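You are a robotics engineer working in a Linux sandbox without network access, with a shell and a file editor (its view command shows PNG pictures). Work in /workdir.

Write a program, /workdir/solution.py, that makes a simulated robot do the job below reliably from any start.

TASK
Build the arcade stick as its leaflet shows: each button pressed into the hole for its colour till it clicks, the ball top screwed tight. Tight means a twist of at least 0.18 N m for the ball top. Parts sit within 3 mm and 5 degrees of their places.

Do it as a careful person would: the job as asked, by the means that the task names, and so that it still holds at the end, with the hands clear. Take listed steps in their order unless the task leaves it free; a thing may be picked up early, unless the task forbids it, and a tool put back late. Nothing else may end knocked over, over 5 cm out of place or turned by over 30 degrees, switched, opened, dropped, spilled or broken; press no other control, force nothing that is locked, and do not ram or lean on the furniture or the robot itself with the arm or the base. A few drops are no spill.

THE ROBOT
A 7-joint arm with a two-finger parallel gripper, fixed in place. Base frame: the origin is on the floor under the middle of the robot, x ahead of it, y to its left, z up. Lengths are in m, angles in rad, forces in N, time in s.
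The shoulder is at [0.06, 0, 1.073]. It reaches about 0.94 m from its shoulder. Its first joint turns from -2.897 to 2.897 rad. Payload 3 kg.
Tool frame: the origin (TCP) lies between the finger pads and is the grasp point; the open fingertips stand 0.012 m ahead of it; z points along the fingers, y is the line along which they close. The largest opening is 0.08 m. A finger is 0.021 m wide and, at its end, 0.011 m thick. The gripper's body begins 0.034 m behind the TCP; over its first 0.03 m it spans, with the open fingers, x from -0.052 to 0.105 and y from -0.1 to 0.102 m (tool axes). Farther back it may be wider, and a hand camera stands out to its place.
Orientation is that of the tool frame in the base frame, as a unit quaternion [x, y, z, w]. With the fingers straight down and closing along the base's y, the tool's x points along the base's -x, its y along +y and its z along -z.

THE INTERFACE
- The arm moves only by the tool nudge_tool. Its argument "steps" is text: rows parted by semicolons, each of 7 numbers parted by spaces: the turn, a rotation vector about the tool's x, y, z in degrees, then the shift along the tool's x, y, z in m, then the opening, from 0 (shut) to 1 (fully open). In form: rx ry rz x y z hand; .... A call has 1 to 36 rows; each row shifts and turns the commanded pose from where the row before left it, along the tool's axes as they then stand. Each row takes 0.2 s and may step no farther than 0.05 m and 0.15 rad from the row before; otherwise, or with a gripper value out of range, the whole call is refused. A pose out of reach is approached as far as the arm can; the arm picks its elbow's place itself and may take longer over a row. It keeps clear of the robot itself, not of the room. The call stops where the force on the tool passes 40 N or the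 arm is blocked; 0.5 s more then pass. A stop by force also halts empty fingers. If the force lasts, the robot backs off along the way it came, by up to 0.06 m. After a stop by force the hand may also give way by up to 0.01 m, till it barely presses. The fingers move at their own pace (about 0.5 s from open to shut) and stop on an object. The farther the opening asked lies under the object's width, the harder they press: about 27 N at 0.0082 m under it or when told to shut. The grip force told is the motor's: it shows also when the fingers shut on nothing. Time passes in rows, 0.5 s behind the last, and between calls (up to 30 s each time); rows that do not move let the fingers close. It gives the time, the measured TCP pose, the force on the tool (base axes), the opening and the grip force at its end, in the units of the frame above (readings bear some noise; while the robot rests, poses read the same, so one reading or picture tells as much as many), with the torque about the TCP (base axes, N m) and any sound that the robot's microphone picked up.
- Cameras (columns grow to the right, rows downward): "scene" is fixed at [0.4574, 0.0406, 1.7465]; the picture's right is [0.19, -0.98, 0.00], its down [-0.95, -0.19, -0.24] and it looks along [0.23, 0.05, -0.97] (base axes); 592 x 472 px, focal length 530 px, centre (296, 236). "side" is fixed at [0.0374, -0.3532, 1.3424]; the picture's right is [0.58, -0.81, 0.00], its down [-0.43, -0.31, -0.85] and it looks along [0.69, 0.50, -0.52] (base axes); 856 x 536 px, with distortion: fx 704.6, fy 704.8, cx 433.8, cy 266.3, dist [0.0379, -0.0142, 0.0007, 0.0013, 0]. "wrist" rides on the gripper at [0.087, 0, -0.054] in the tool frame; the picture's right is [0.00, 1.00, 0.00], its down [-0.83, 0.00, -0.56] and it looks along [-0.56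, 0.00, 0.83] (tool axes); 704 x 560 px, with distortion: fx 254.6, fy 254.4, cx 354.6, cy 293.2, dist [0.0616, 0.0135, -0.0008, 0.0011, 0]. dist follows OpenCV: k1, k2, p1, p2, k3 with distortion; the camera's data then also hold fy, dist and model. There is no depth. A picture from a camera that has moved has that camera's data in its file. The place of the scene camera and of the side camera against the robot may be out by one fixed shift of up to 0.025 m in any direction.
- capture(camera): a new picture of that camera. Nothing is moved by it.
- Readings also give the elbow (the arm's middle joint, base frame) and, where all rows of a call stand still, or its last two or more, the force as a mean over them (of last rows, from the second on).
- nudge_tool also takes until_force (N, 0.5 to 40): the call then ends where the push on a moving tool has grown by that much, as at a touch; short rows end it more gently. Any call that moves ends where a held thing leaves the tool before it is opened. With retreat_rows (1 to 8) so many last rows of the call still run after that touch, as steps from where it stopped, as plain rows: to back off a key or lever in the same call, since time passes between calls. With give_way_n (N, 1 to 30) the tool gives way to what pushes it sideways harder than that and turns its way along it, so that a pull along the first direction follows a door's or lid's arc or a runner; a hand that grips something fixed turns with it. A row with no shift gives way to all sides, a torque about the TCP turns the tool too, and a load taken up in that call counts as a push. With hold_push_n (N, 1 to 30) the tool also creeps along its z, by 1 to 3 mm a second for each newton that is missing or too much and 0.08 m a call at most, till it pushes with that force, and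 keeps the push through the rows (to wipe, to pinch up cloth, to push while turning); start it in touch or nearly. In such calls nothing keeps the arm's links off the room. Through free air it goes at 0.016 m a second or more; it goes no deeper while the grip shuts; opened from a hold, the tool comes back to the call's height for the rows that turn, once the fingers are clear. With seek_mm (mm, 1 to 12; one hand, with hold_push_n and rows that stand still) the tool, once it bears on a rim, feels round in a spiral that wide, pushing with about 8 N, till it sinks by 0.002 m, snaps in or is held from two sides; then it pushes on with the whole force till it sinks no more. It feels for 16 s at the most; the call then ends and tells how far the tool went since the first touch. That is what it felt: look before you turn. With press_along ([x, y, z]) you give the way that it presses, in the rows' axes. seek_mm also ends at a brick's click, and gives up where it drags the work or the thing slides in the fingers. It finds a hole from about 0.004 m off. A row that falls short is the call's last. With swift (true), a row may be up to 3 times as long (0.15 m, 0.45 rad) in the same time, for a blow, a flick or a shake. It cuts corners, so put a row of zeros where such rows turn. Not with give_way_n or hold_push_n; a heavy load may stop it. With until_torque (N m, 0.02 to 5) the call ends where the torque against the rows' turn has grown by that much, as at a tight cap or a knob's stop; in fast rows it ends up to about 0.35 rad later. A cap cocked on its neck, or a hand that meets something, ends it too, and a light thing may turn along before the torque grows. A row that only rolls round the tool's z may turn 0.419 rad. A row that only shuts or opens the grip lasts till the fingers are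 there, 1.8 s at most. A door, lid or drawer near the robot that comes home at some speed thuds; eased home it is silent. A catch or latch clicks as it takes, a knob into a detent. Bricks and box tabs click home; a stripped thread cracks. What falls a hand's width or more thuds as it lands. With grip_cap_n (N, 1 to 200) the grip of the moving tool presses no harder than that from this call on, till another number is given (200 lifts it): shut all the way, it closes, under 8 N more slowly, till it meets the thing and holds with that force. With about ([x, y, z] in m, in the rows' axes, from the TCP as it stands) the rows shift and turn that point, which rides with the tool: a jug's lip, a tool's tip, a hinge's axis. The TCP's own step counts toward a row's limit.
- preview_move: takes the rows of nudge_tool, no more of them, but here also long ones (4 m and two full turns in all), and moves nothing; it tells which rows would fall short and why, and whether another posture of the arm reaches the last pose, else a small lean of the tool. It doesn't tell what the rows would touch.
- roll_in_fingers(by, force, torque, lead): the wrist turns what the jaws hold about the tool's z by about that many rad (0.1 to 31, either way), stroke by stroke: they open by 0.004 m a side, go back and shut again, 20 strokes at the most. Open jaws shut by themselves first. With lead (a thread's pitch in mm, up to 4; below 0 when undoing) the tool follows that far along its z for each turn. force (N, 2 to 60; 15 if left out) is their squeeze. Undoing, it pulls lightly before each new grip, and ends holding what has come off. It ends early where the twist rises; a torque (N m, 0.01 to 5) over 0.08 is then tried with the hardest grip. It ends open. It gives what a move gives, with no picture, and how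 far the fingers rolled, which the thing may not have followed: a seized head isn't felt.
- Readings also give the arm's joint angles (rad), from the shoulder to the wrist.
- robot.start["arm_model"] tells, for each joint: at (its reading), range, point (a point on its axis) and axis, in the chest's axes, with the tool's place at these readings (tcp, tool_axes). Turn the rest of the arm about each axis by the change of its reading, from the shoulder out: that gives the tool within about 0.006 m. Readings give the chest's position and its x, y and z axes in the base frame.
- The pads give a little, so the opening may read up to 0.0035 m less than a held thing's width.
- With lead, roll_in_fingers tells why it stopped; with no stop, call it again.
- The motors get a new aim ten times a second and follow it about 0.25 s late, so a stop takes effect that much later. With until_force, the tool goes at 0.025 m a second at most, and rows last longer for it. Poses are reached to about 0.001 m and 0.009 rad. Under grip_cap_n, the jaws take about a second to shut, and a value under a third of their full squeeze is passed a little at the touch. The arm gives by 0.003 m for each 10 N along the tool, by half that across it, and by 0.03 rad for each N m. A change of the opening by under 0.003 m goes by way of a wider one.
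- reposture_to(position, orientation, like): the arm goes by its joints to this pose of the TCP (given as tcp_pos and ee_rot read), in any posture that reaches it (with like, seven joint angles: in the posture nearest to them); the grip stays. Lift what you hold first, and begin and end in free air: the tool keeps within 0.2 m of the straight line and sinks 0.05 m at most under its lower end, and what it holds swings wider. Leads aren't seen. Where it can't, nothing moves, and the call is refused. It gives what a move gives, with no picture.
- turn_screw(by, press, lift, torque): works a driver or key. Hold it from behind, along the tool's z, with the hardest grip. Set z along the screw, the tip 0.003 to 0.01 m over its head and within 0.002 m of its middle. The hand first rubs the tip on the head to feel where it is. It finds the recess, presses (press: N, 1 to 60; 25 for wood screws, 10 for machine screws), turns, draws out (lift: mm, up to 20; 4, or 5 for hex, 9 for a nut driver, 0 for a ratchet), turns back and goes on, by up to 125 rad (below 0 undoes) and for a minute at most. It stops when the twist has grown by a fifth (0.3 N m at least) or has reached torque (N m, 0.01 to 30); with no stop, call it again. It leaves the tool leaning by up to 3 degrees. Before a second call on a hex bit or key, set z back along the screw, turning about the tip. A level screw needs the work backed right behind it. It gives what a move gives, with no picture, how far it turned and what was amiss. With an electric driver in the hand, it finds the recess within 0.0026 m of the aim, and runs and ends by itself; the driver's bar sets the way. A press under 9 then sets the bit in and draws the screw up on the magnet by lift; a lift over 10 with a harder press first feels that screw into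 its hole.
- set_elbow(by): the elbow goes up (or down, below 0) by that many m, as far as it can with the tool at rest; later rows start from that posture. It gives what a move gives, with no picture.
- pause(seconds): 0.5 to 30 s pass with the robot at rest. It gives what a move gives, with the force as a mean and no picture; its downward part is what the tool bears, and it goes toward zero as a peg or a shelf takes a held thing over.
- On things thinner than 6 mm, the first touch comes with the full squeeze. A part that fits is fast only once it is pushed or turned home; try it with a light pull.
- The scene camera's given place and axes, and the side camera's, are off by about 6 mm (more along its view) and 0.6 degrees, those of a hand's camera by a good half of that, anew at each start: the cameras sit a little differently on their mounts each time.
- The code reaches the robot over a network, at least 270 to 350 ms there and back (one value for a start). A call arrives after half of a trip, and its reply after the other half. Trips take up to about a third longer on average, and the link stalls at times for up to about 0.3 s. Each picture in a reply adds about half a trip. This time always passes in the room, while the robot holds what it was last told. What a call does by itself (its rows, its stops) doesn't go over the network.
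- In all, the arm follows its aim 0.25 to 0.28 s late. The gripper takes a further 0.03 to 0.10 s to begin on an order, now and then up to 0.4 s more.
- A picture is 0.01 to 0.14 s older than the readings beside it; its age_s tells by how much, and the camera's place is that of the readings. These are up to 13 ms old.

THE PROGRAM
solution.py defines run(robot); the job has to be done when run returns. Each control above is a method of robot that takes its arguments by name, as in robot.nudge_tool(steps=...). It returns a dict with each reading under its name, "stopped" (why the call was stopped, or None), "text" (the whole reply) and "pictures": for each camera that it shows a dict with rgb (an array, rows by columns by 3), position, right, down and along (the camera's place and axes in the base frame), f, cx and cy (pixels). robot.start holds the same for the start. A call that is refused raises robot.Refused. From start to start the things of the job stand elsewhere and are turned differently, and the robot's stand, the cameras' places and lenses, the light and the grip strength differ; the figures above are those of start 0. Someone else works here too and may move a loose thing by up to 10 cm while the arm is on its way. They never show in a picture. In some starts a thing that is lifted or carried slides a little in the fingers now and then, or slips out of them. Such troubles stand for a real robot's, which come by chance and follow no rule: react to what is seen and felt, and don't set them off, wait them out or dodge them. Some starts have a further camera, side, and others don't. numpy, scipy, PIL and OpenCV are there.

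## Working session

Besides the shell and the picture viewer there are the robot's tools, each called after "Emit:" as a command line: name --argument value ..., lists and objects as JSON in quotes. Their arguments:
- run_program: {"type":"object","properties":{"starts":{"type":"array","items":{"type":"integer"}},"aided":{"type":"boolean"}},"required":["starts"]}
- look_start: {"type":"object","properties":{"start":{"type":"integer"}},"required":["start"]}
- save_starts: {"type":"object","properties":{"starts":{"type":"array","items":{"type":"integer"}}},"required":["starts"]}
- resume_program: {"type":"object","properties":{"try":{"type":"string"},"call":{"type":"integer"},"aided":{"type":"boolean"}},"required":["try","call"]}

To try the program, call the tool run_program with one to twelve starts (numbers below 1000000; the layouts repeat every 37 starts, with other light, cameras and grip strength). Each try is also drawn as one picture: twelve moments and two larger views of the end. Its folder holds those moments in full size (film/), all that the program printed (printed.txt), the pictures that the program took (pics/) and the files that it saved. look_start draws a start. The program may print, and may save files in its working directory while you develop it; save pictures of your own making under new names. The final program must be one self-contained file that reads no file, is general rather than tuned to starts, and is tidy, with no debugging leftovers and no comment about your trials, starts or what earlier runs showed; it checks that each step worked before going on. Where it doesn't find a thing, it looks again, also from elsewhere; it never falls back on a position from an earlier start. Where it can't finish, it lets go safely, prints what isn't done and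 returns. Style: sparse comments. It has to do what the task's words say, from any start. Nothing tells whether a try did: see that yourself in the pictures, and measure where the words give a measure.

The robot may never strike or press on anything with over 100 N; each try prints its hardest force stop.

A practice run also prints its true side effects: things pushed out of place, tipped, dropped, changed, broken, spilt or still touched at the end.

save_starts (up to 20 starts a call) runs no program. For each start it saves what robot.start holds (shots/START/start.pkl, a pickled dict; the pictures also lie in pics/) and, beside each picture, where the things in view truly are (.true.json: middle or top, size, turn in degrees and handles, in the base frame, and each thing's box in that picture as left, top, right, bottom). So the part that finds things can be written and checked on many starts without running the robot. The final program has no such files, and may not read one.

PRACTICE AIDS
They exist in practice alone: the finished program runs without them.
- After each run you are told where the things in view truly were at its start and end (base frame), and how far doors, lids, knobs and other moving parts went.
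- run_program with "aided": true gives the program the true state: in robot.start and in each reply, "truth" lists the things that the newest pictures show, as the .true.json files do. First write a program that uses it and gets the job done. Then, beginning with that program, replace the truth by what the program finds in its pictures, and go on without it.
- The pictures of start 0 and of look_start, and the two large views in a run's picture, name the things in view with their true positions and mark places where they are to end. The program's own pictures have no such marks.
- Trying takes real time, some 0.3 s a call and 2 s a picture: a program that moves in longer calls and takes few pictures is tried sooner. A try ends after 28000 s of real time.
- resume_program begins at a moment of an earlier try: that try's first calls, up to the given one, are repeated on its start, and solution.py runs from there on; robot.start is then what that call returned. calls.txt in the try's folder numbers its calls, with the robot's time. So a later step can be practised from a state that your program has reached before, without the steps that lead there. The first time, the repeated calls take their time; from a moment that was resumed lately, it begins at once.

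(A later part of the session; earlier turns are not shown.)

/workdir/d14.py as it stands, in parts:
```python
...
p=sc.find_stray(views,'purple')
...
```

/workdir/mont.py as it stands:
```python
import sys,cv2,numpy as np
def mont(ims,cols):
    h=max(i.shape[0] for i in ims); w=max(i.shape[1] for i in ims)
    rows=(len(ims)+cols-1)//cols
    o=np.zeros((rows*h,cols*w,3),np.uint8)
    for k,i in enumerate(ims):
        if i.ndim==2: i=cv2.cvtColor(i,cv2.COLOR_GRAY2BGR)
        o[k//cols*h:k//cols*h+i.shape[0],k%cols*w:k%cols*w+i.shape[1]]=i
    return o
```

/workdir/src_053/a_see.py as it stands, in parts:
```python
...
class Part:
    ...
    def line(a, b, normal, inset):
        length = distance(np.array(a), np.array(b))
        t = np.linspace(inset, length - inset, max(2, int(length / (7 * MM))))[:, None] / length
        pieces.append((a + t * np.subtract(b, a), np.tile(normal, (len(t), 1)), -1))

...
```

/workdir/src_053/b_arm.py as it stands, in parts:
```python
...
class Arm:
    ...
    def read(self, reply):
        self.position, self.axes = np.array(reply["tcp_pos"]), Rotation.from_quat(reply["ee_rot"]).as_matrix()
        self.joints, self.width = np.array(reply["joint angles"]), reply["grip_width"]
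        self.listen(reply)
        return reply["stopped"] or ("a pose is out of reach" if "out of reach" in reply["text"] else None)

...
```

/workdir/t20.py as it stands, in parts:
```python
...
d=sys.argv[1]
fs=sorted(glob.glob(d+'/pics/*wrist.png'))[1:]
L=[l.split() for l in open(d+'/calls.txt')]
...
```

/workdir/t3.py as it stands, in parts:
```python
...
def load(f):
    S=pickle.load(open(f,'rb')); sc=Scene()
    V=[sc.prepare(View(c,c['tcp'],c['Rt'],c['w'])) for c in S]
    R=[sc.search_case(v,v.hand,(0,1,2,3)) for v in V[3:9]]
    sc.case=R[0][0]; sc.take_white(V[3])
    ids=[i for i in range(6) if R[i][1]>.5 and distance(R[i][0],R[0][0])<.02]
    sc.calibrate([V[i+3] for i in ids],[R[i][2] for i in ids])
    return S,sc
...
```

View /workdir/runs/058_start2001/film.png

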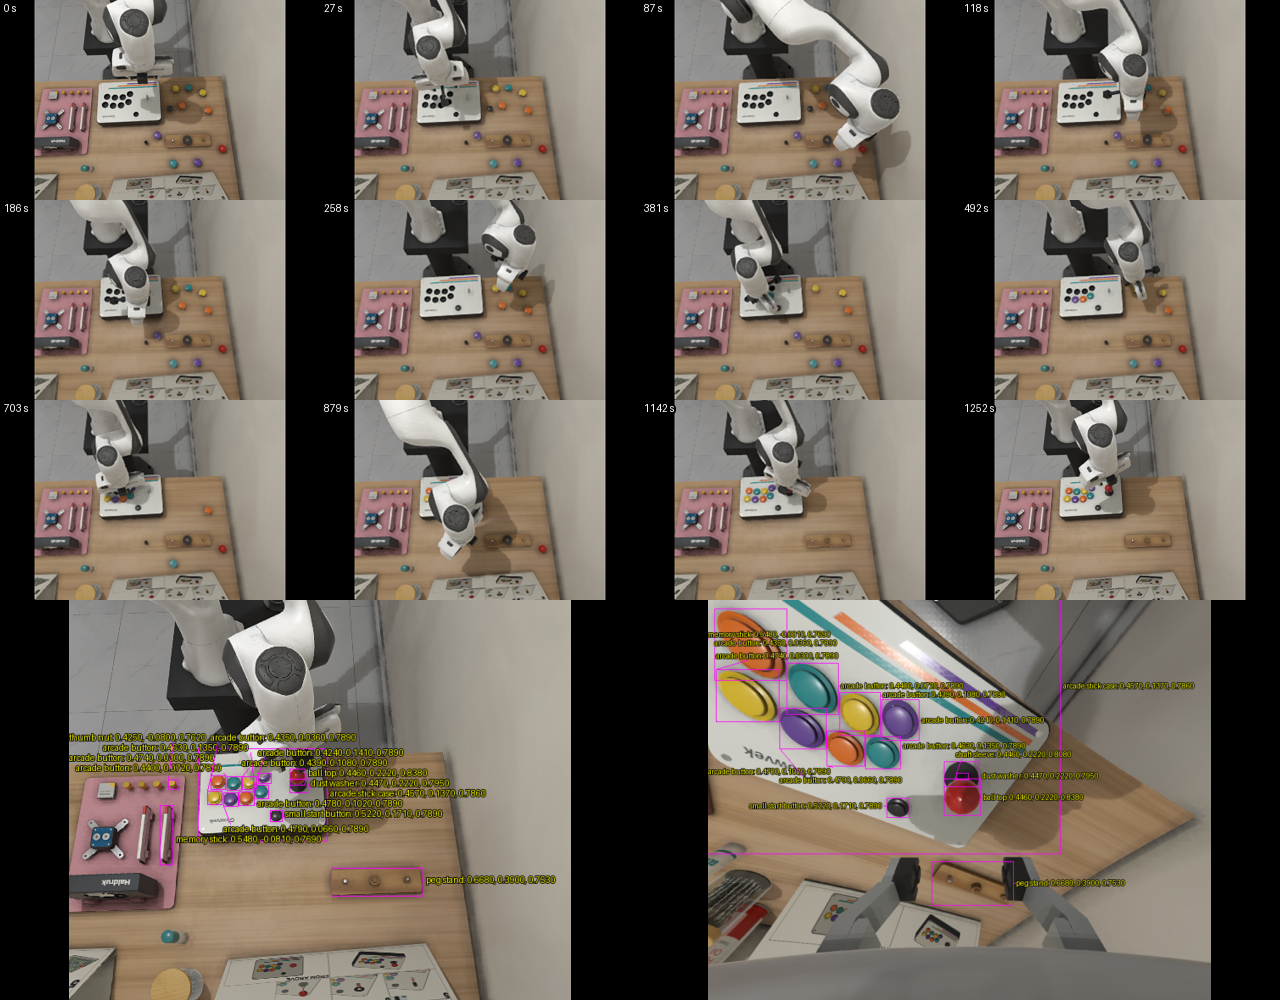

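```bash
cd /workdir && python - <<'E'
import glob,json
for d,lo in (('runs/058_start2001',250),('runs/058_start2019',186)):
    fs=sorted(glob.glob(d+'/pics/*wrist.json'))[1:]
    caps=[int(l.split()[0]) for l in open(d+'/calls.txt') if 'capture' in l]
    import numpy as np
    M=np.array([[0,1,0],[-.83,0,-.56],[-.56,0,.83]]).T; u,_,vt=np.linalg.svd(M); M=u@vt
    out=[]
    for c,f in zip(caps,fs):
        j=json.load(open(f)); C=np.c_[j['right'],j['down'],j['along']]; R=C@M.T; p=(np.array(j['position'])-R@[.087,0,-.054])*1e3
        if p[2]<880 and (p[2]>800 and abs(p[0]-(460 if '2001' in d else 340))<110 and abs(p[1]-(130 if '2001' in d else 370))<130): out.append('%d:%.0f,%.0f,%.0f'%(c,*p))
    print(d,'  '.join(out))
E
```

```text
runs/058_start2001 56:525,173,828  80:466,136,879  82:464,137,827  99:480,104,879  101:480,102,827  117:482,67,878  119:480,66,830  136:476,28,877  138:476,31,829  155:427,140,877  157:424,142,828  173:439,108,878  175:438,110,830  194:439,73,828  210:438,39,879  212:432,36,829  214:435,38,829  231:448,224,879  233:448,222,865  249:447,220,878  251:447,225,845  288:446,222,857  291:446,223,844
runs/058_start2019 47:361,447,828  64:346,379,878  66:342,378,831  83:375,364,880  85:378,367,829  87:375,365,828  110:401,339,879  112:404,341,829  130:424,314,828  132:423,310,827  149:311,355,880  151:313,357,830  168:344,344,880  170:343,343,830  189:372,317,879  191:369,315,830  196:370,315,829  198:365,312,829  203:365,311,828  205:365,312,829  214:365,312,879  228:350,296,849  305:365,312,826  321:384,279,880  323:387,282,828  340:262,420,880  342:259,419,865  358:260,422,876  360:262,417,848  376:262,419,877  378:259,422,856  381:259,420,841
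```

```bash
cd /workdir && python - <<'E'
import glob,cv2,json,numpy as np
from mont import *
ims=[]
M=np.array([[0,1,0],[-.83,0,-.56],[-.56,0,.83]]).T; u,_,vt=np.linalg.svd(M); M=u@vt
for d,lo,hi in (('runs/058_start2001',39,49),('runs/058_start2019',184,226)):
    fs=sorted(glob.glob(d+'/pics/*wrist.png'))[1:]
    caps=[int(l.split()[0]) for l in open(d+'/calls.txt') if 'capture' in l]
    for c,f in zip(caps,fs):
        if lo<=c<=hi and c not in (220,222,224):
            j=json.load(open(f[:-3]+'json')); C=np.c_[j['right'],j['down'],j['along']]; R=C@M.T; p=(np.array(j['position'])-R@[.087,0,-.054])*1e3
            print(c,p.round(),R[:,0].round(2))
            im=cv2.resize(cv2.imread(f),(352,280),interpolation=cv2.INTER_AREA); cv2.putText(im,str(c),(5,20),0,.6,(0,0,255),2); ims.append(im)
cv2.imwrite('v/a.png',mont(ims[:15],5))
E
```

```text
39 [520. 317. 879.] [-0. -1. -0.]
42 [519. 319. 795.] [-0. -1.  0.]
44 [486. 130. 979.] [-0.96 -0.29 -0.01]
46 [521. 316. 878.] [-0.   -1.    0.09]
49 [520. 318. 796.] [-0.   -1.    0.08]
184 [211. 625. 796.] [-0.6 -0.8 -0. ]
189 [372. 317. 879.] [-0.6 -0.8 -0. ]
191 [369. 315. 830.] [-0.6 -0.8 -0. ]
196 [370. 315. 829.] [-0.6 -0.8 -0. ]
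198 [365. 312. 829.] [-0.6 -0.8 -0. ]
203 [365. 311. 828.] [-0.6  -0.8  -0.01]
205 [365. 312. 829.] [-0.6 -0.8 -0. ]
214 [365. 312. 879.] [-0.58 -0.81 -0.  ]
218 [329. 370. 980.] [-0.59 -0.81 -0.  ]
226 [352. 300. 881.] [ 0.59  0.81 -0.  ]
```

View /workdir/v/a.png

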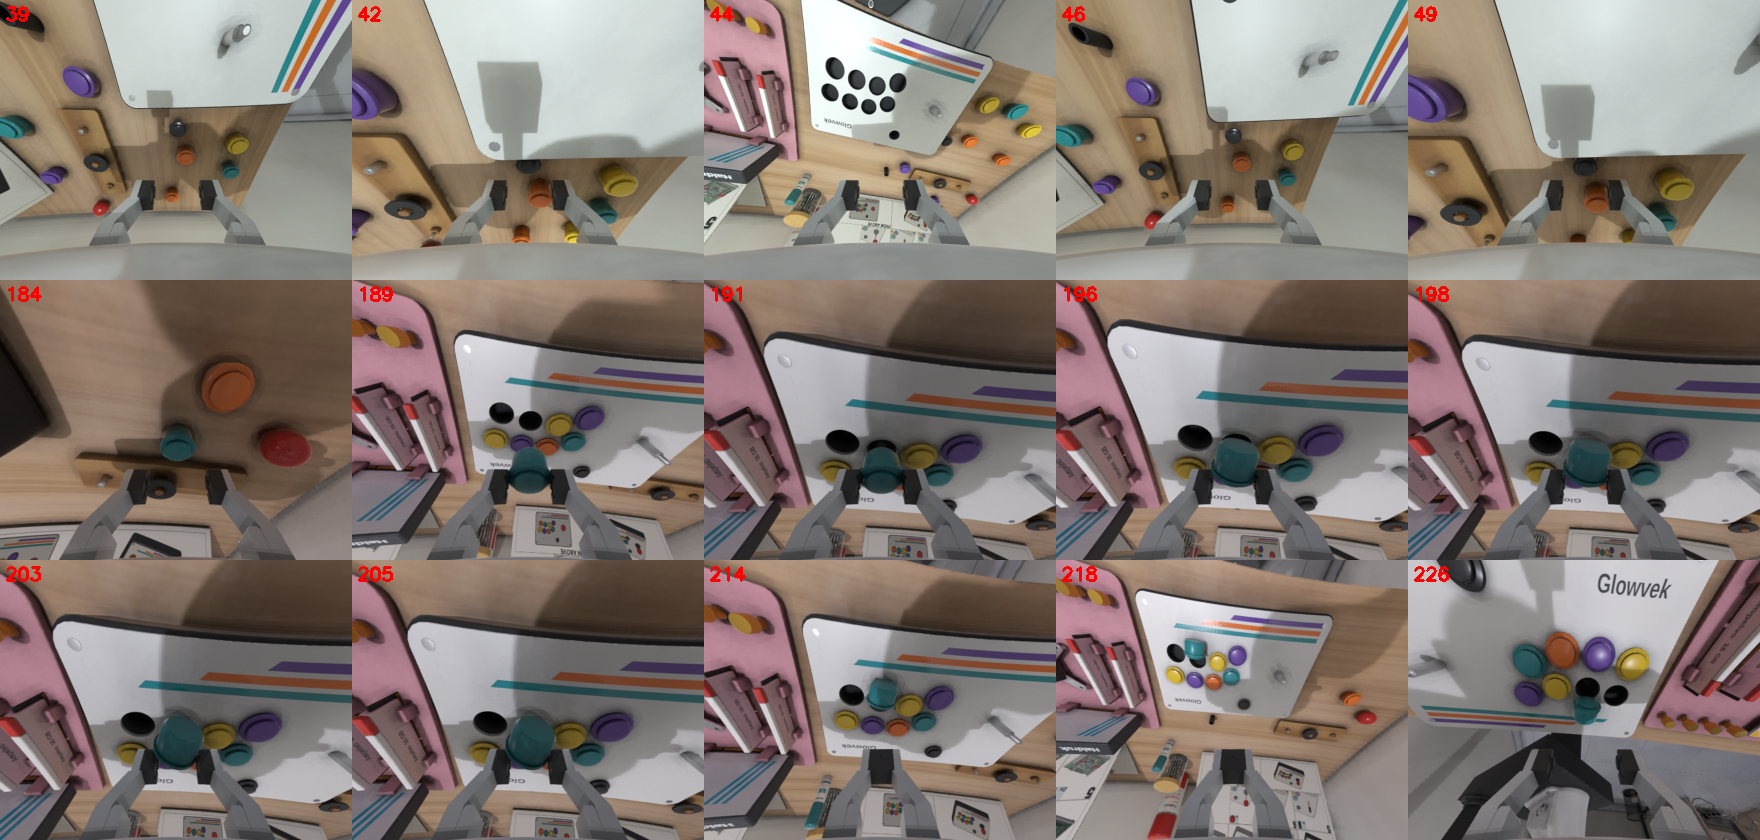

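```bash
cd /workdir && cat > t21.py <<'E'
import glob,re,collections,sys,numpy as np
C=collections.Counter()
for f in sorted(glob.glob('runs/0[345]*_start*/log.txt')):
    L=open(f).read().split('\n'); seq=[]; kind=None; info=None
    for i,l in enumerate(L):
        m=re.match(r"(\d+) LOOK #(\d+) \['line_up'.*held (\w+) err\[([^\]]*)\] tilt(\d+)",l)
        if m: kind=m[3]; info=(np.array(m[4].split(),float).tolist(),int(m[5]))
        m=re.match(r'(\d+) nudge (\S+)',l)
        if not m: continue
        who=m[2]
        if who=='move<feel<insert': seq.append((int(m[1]),info))
        elif seq and not any(w in who for w in ('insert','line_up')) or seq and who.startswith('let_go'):
            ok=who.startswith('let_go'); k='button' if kind not in ('sleeve','washer') else kind
            C[k,len(seq),ok]+=1
            if (len(seq)>1 or not ok): print(f[5:-8],kind,ok,seq)
            seq=[]
print(sorted(C.items()))
E
python t21.py
```

```text
030_start31 sleeve True [(259, ([0.9, -1.1, -0.7], 0)), (260, ([0.9, -1.1, -0.7], 0))]
030_start6 sleeve True [(229, ([-0.1, -0.9, -0.2], 0)), (230, ([-0.1, -0.9, -0.2], 0))]
031_start205 yellow True [(214, ([-0.4, 0.0, 0.4], 0)), (220, ([-0.2, 0.1, -0.1], 0))]
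031_start227 washer True [(274, ([-0.4, -0.2, -0.0], 2)), (281, ([-0.5, 0.2, -1.0], 2))]
031_start229 washer True [(284, ([0.8, 0.3, 0.4], 1)), (285, ([0.8, 0.3, 0.4], 1))]
033_start230 sleeve True [(354, ([0.0, 0.7, -0.1], 179)), (355, ([0.0, 0.7, -0.1], 179))]
034_start1 sleeve True [(626, ([0.5, -1.5, -0.2], 0)), (627, ([0.5, -1.5, -0.2], 0))]
035_start24 sleeve True [(239, ([0.1, 0.5, -0.5], 0)), (240, ([0.1, 0.5, -0.5], 0))]
035_start24 washer True [(261, ([-1.2, -0.0, -0.7], 1)), (262, ([-1.2, -0.0, -0.7], 1))]
035_start30 sleeve True [(251, ([-0.4, -0.5, 0.0], 0)), (252, ([-0.4, -0.5, 0.0], 0))]
039_start152 sleeve True [(345, ([1.1, 1.1, -0.6], 0)), (346, ([1.1, 1.1, -0.6], 0))]
039_start158 washer True [(266, ([-0.9, 0.6, 0.2], 1)), (267, ([-0.9, 0.6, 0.2], 1))]
039_start180 washer True [(376, ([-0.6, 0.3, -0.0], 2)), (377, ([-0.6, 0.3, -0.0], 2))]
044_start385 washer True [(270, ([1.1, 0.2, -0.7], 1)), (271, ([1.1, 0.2, -0.7], 1))]
044_start386 washer True [(332, ([0.2, -0.2, 1.2], 1)), (333, ([0.2, -0.2, 1.2], 1))]
051_start1117 washer True [(283, ([0.4, -0.7, 0.2], 1)), (284, ([0.4, -0.7, 0.2], 1))]
051_start391 washer True [(257, ([-0.5, -0.4, -0.2], 1)), (258, ([-0.5, -0.4, -0.2], 1))]
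051_start392 sleeve True [(319, ([0.5, 0.4, 0.8], 0)), (320, ([0.5, 0.4, 0.8], 0))]
051_start400 washer True [(284, ([0.5, 0.0, 0.4], 0)), (285, ([0.5, 0.0, 0.4], 0))]
051_start403 sleeve True [(249, ([0.7, 0.6, 0.6], 0)), (250, ([0.7, 0.6, 0.6], 0))]
051_start404 sleeve True [(259, ([0.6, 0.5, 0.2], 0)), (260, ([0.6, 0.5, 0.2], 0))]
051_start406 sleeve True [(240, ([-1.5, 0.1, 0.0], 0)), (241, ([-1.5, 0.1, 0.0], 0))]
053_start179 sleeve True [(270, ([0.6, -0.2, 0.4], 0)), (271, ([0.6, -0.2, 0.4], 0))]
053_start179 washer True [(291, ([0.7, 0.5, 0.3], 0)), (292, ([0.7, 0.5, 0.3], 0))]
053_start376 sleeve True [(223, ([0.3, -1.4, -1.0], 0)), (224, ([0.3, -1.4, -1.0], 0))]
053_start392 washer True [(325, ([0.1, 0.9, 1.0], 0)), (326, ([0.1, 0.9, 1.0], 0))]
053_start404 washer True [(277, ([-0.3, -0.1, -0.0], 0)), (278, ([-0.3, -0.1, -0.0], 0))]
053_start411 washer True [(247, ([-0.6, -0.6, 0.4], 1)), (248, ([-0.6, -0.6, 0.4], 1))]
053_start415 sleeve True [(223, ([-0.4, 0.9, 0.5], 0)), (224, ([-0.4, 0.9, 0.5], 0))]
053_start419 sleeve True [(228, ([0.5, -0.6, -0.3], 0)), (229, ([0.5, -0.6, -0.3], 0))]
055_start2027 washer True [(240, ([0.7, 0.5, -0.2], 1)), (241, ([0.7, 0.5, -0.2], 1))]
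[(('button', 1, True), 720), (('button', 2, True), 1), (('sleeve', 1, True), 59), (('sleeve', 2, True), 15), (('washer', 1, True), 58), (('washer', 2, True), 15)]
```

```bash
cd /workdir && python - <<'E'
import glob,cv2,json,numpy as np
from mont import *
ims=[]
for d,cs in (('runs/058_start2019',(64,66,170,189,191,196)),('runs/054_start2027',(84,179,181,197,199,244))):
    fs=sorted(glob.glob(d+'/pics/*wrist.png'))[1:]
    caps=[int(l.split()[0]) for l in open(d+'/calls.txt') if 'capture' in l]
    for c,f in zip(caps,fs):
        if c in cs:
            im=cv2.resize(cv2.imread(f)[290:450,285:425],None,fx=2,fy=2,interpolation=cv2.INTER_CUBIC); im=np.clip(im*1.4,0,255).astype(np.uint8); cv2.putText(im,str(c),(5,20),0,.6,(0,0,255),2)
            for y in range(0,320,40): cv2.line(im,(0,y),(14,y),(0,255,0),1)
            ims.append(im)
cv2.imwrite('v/a.png',mont(ims,6))
E
```

```text
(no output)
```

View /workdir/v/a.png

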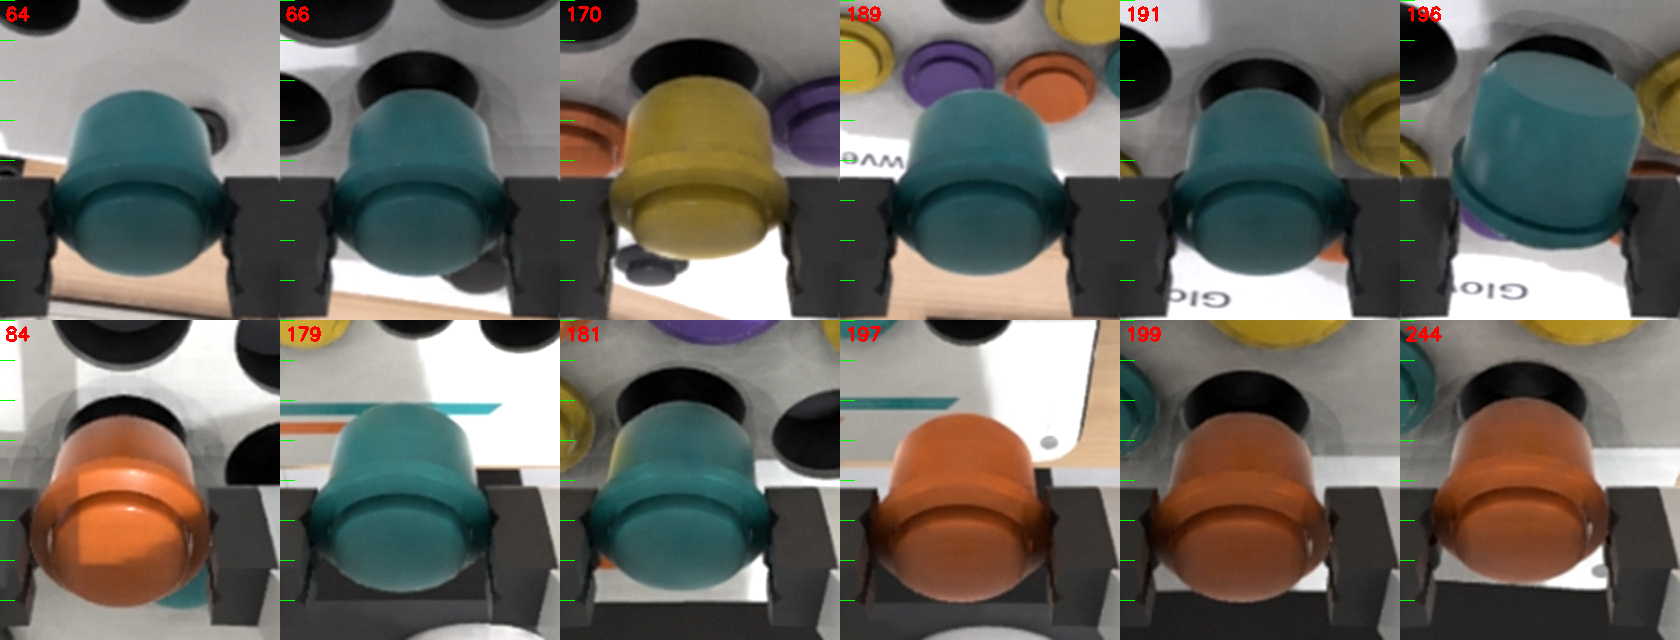

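```bash
cd /workdir && cmp solution.py clean_v2.py && python - <<'E'
import glob,cv2
from mont import *
ims=[]
for d in sorted(glob.glob('runs/054_start*')+glob.glob('runs/058_start*')):
    f=sorted(glob.glob(d+'/pics/*wrist.png'))[-1]
    im=cv2.resize(cv2.imread(f)[0:380,0:704],(352,190),interpolation=cv2.INTER_AREA); cv2.putText(im,d[14:],(290,20),0,.6,(0,0,255),2); ims.append(im)
cv2.imwrite('v/a.png',mont(ims,4))
E
ls start0/pics
```

```text
000_scene.json
000_scene.png
000_side.json
000_side.png
000_wrist.json
000_wrist.png
```

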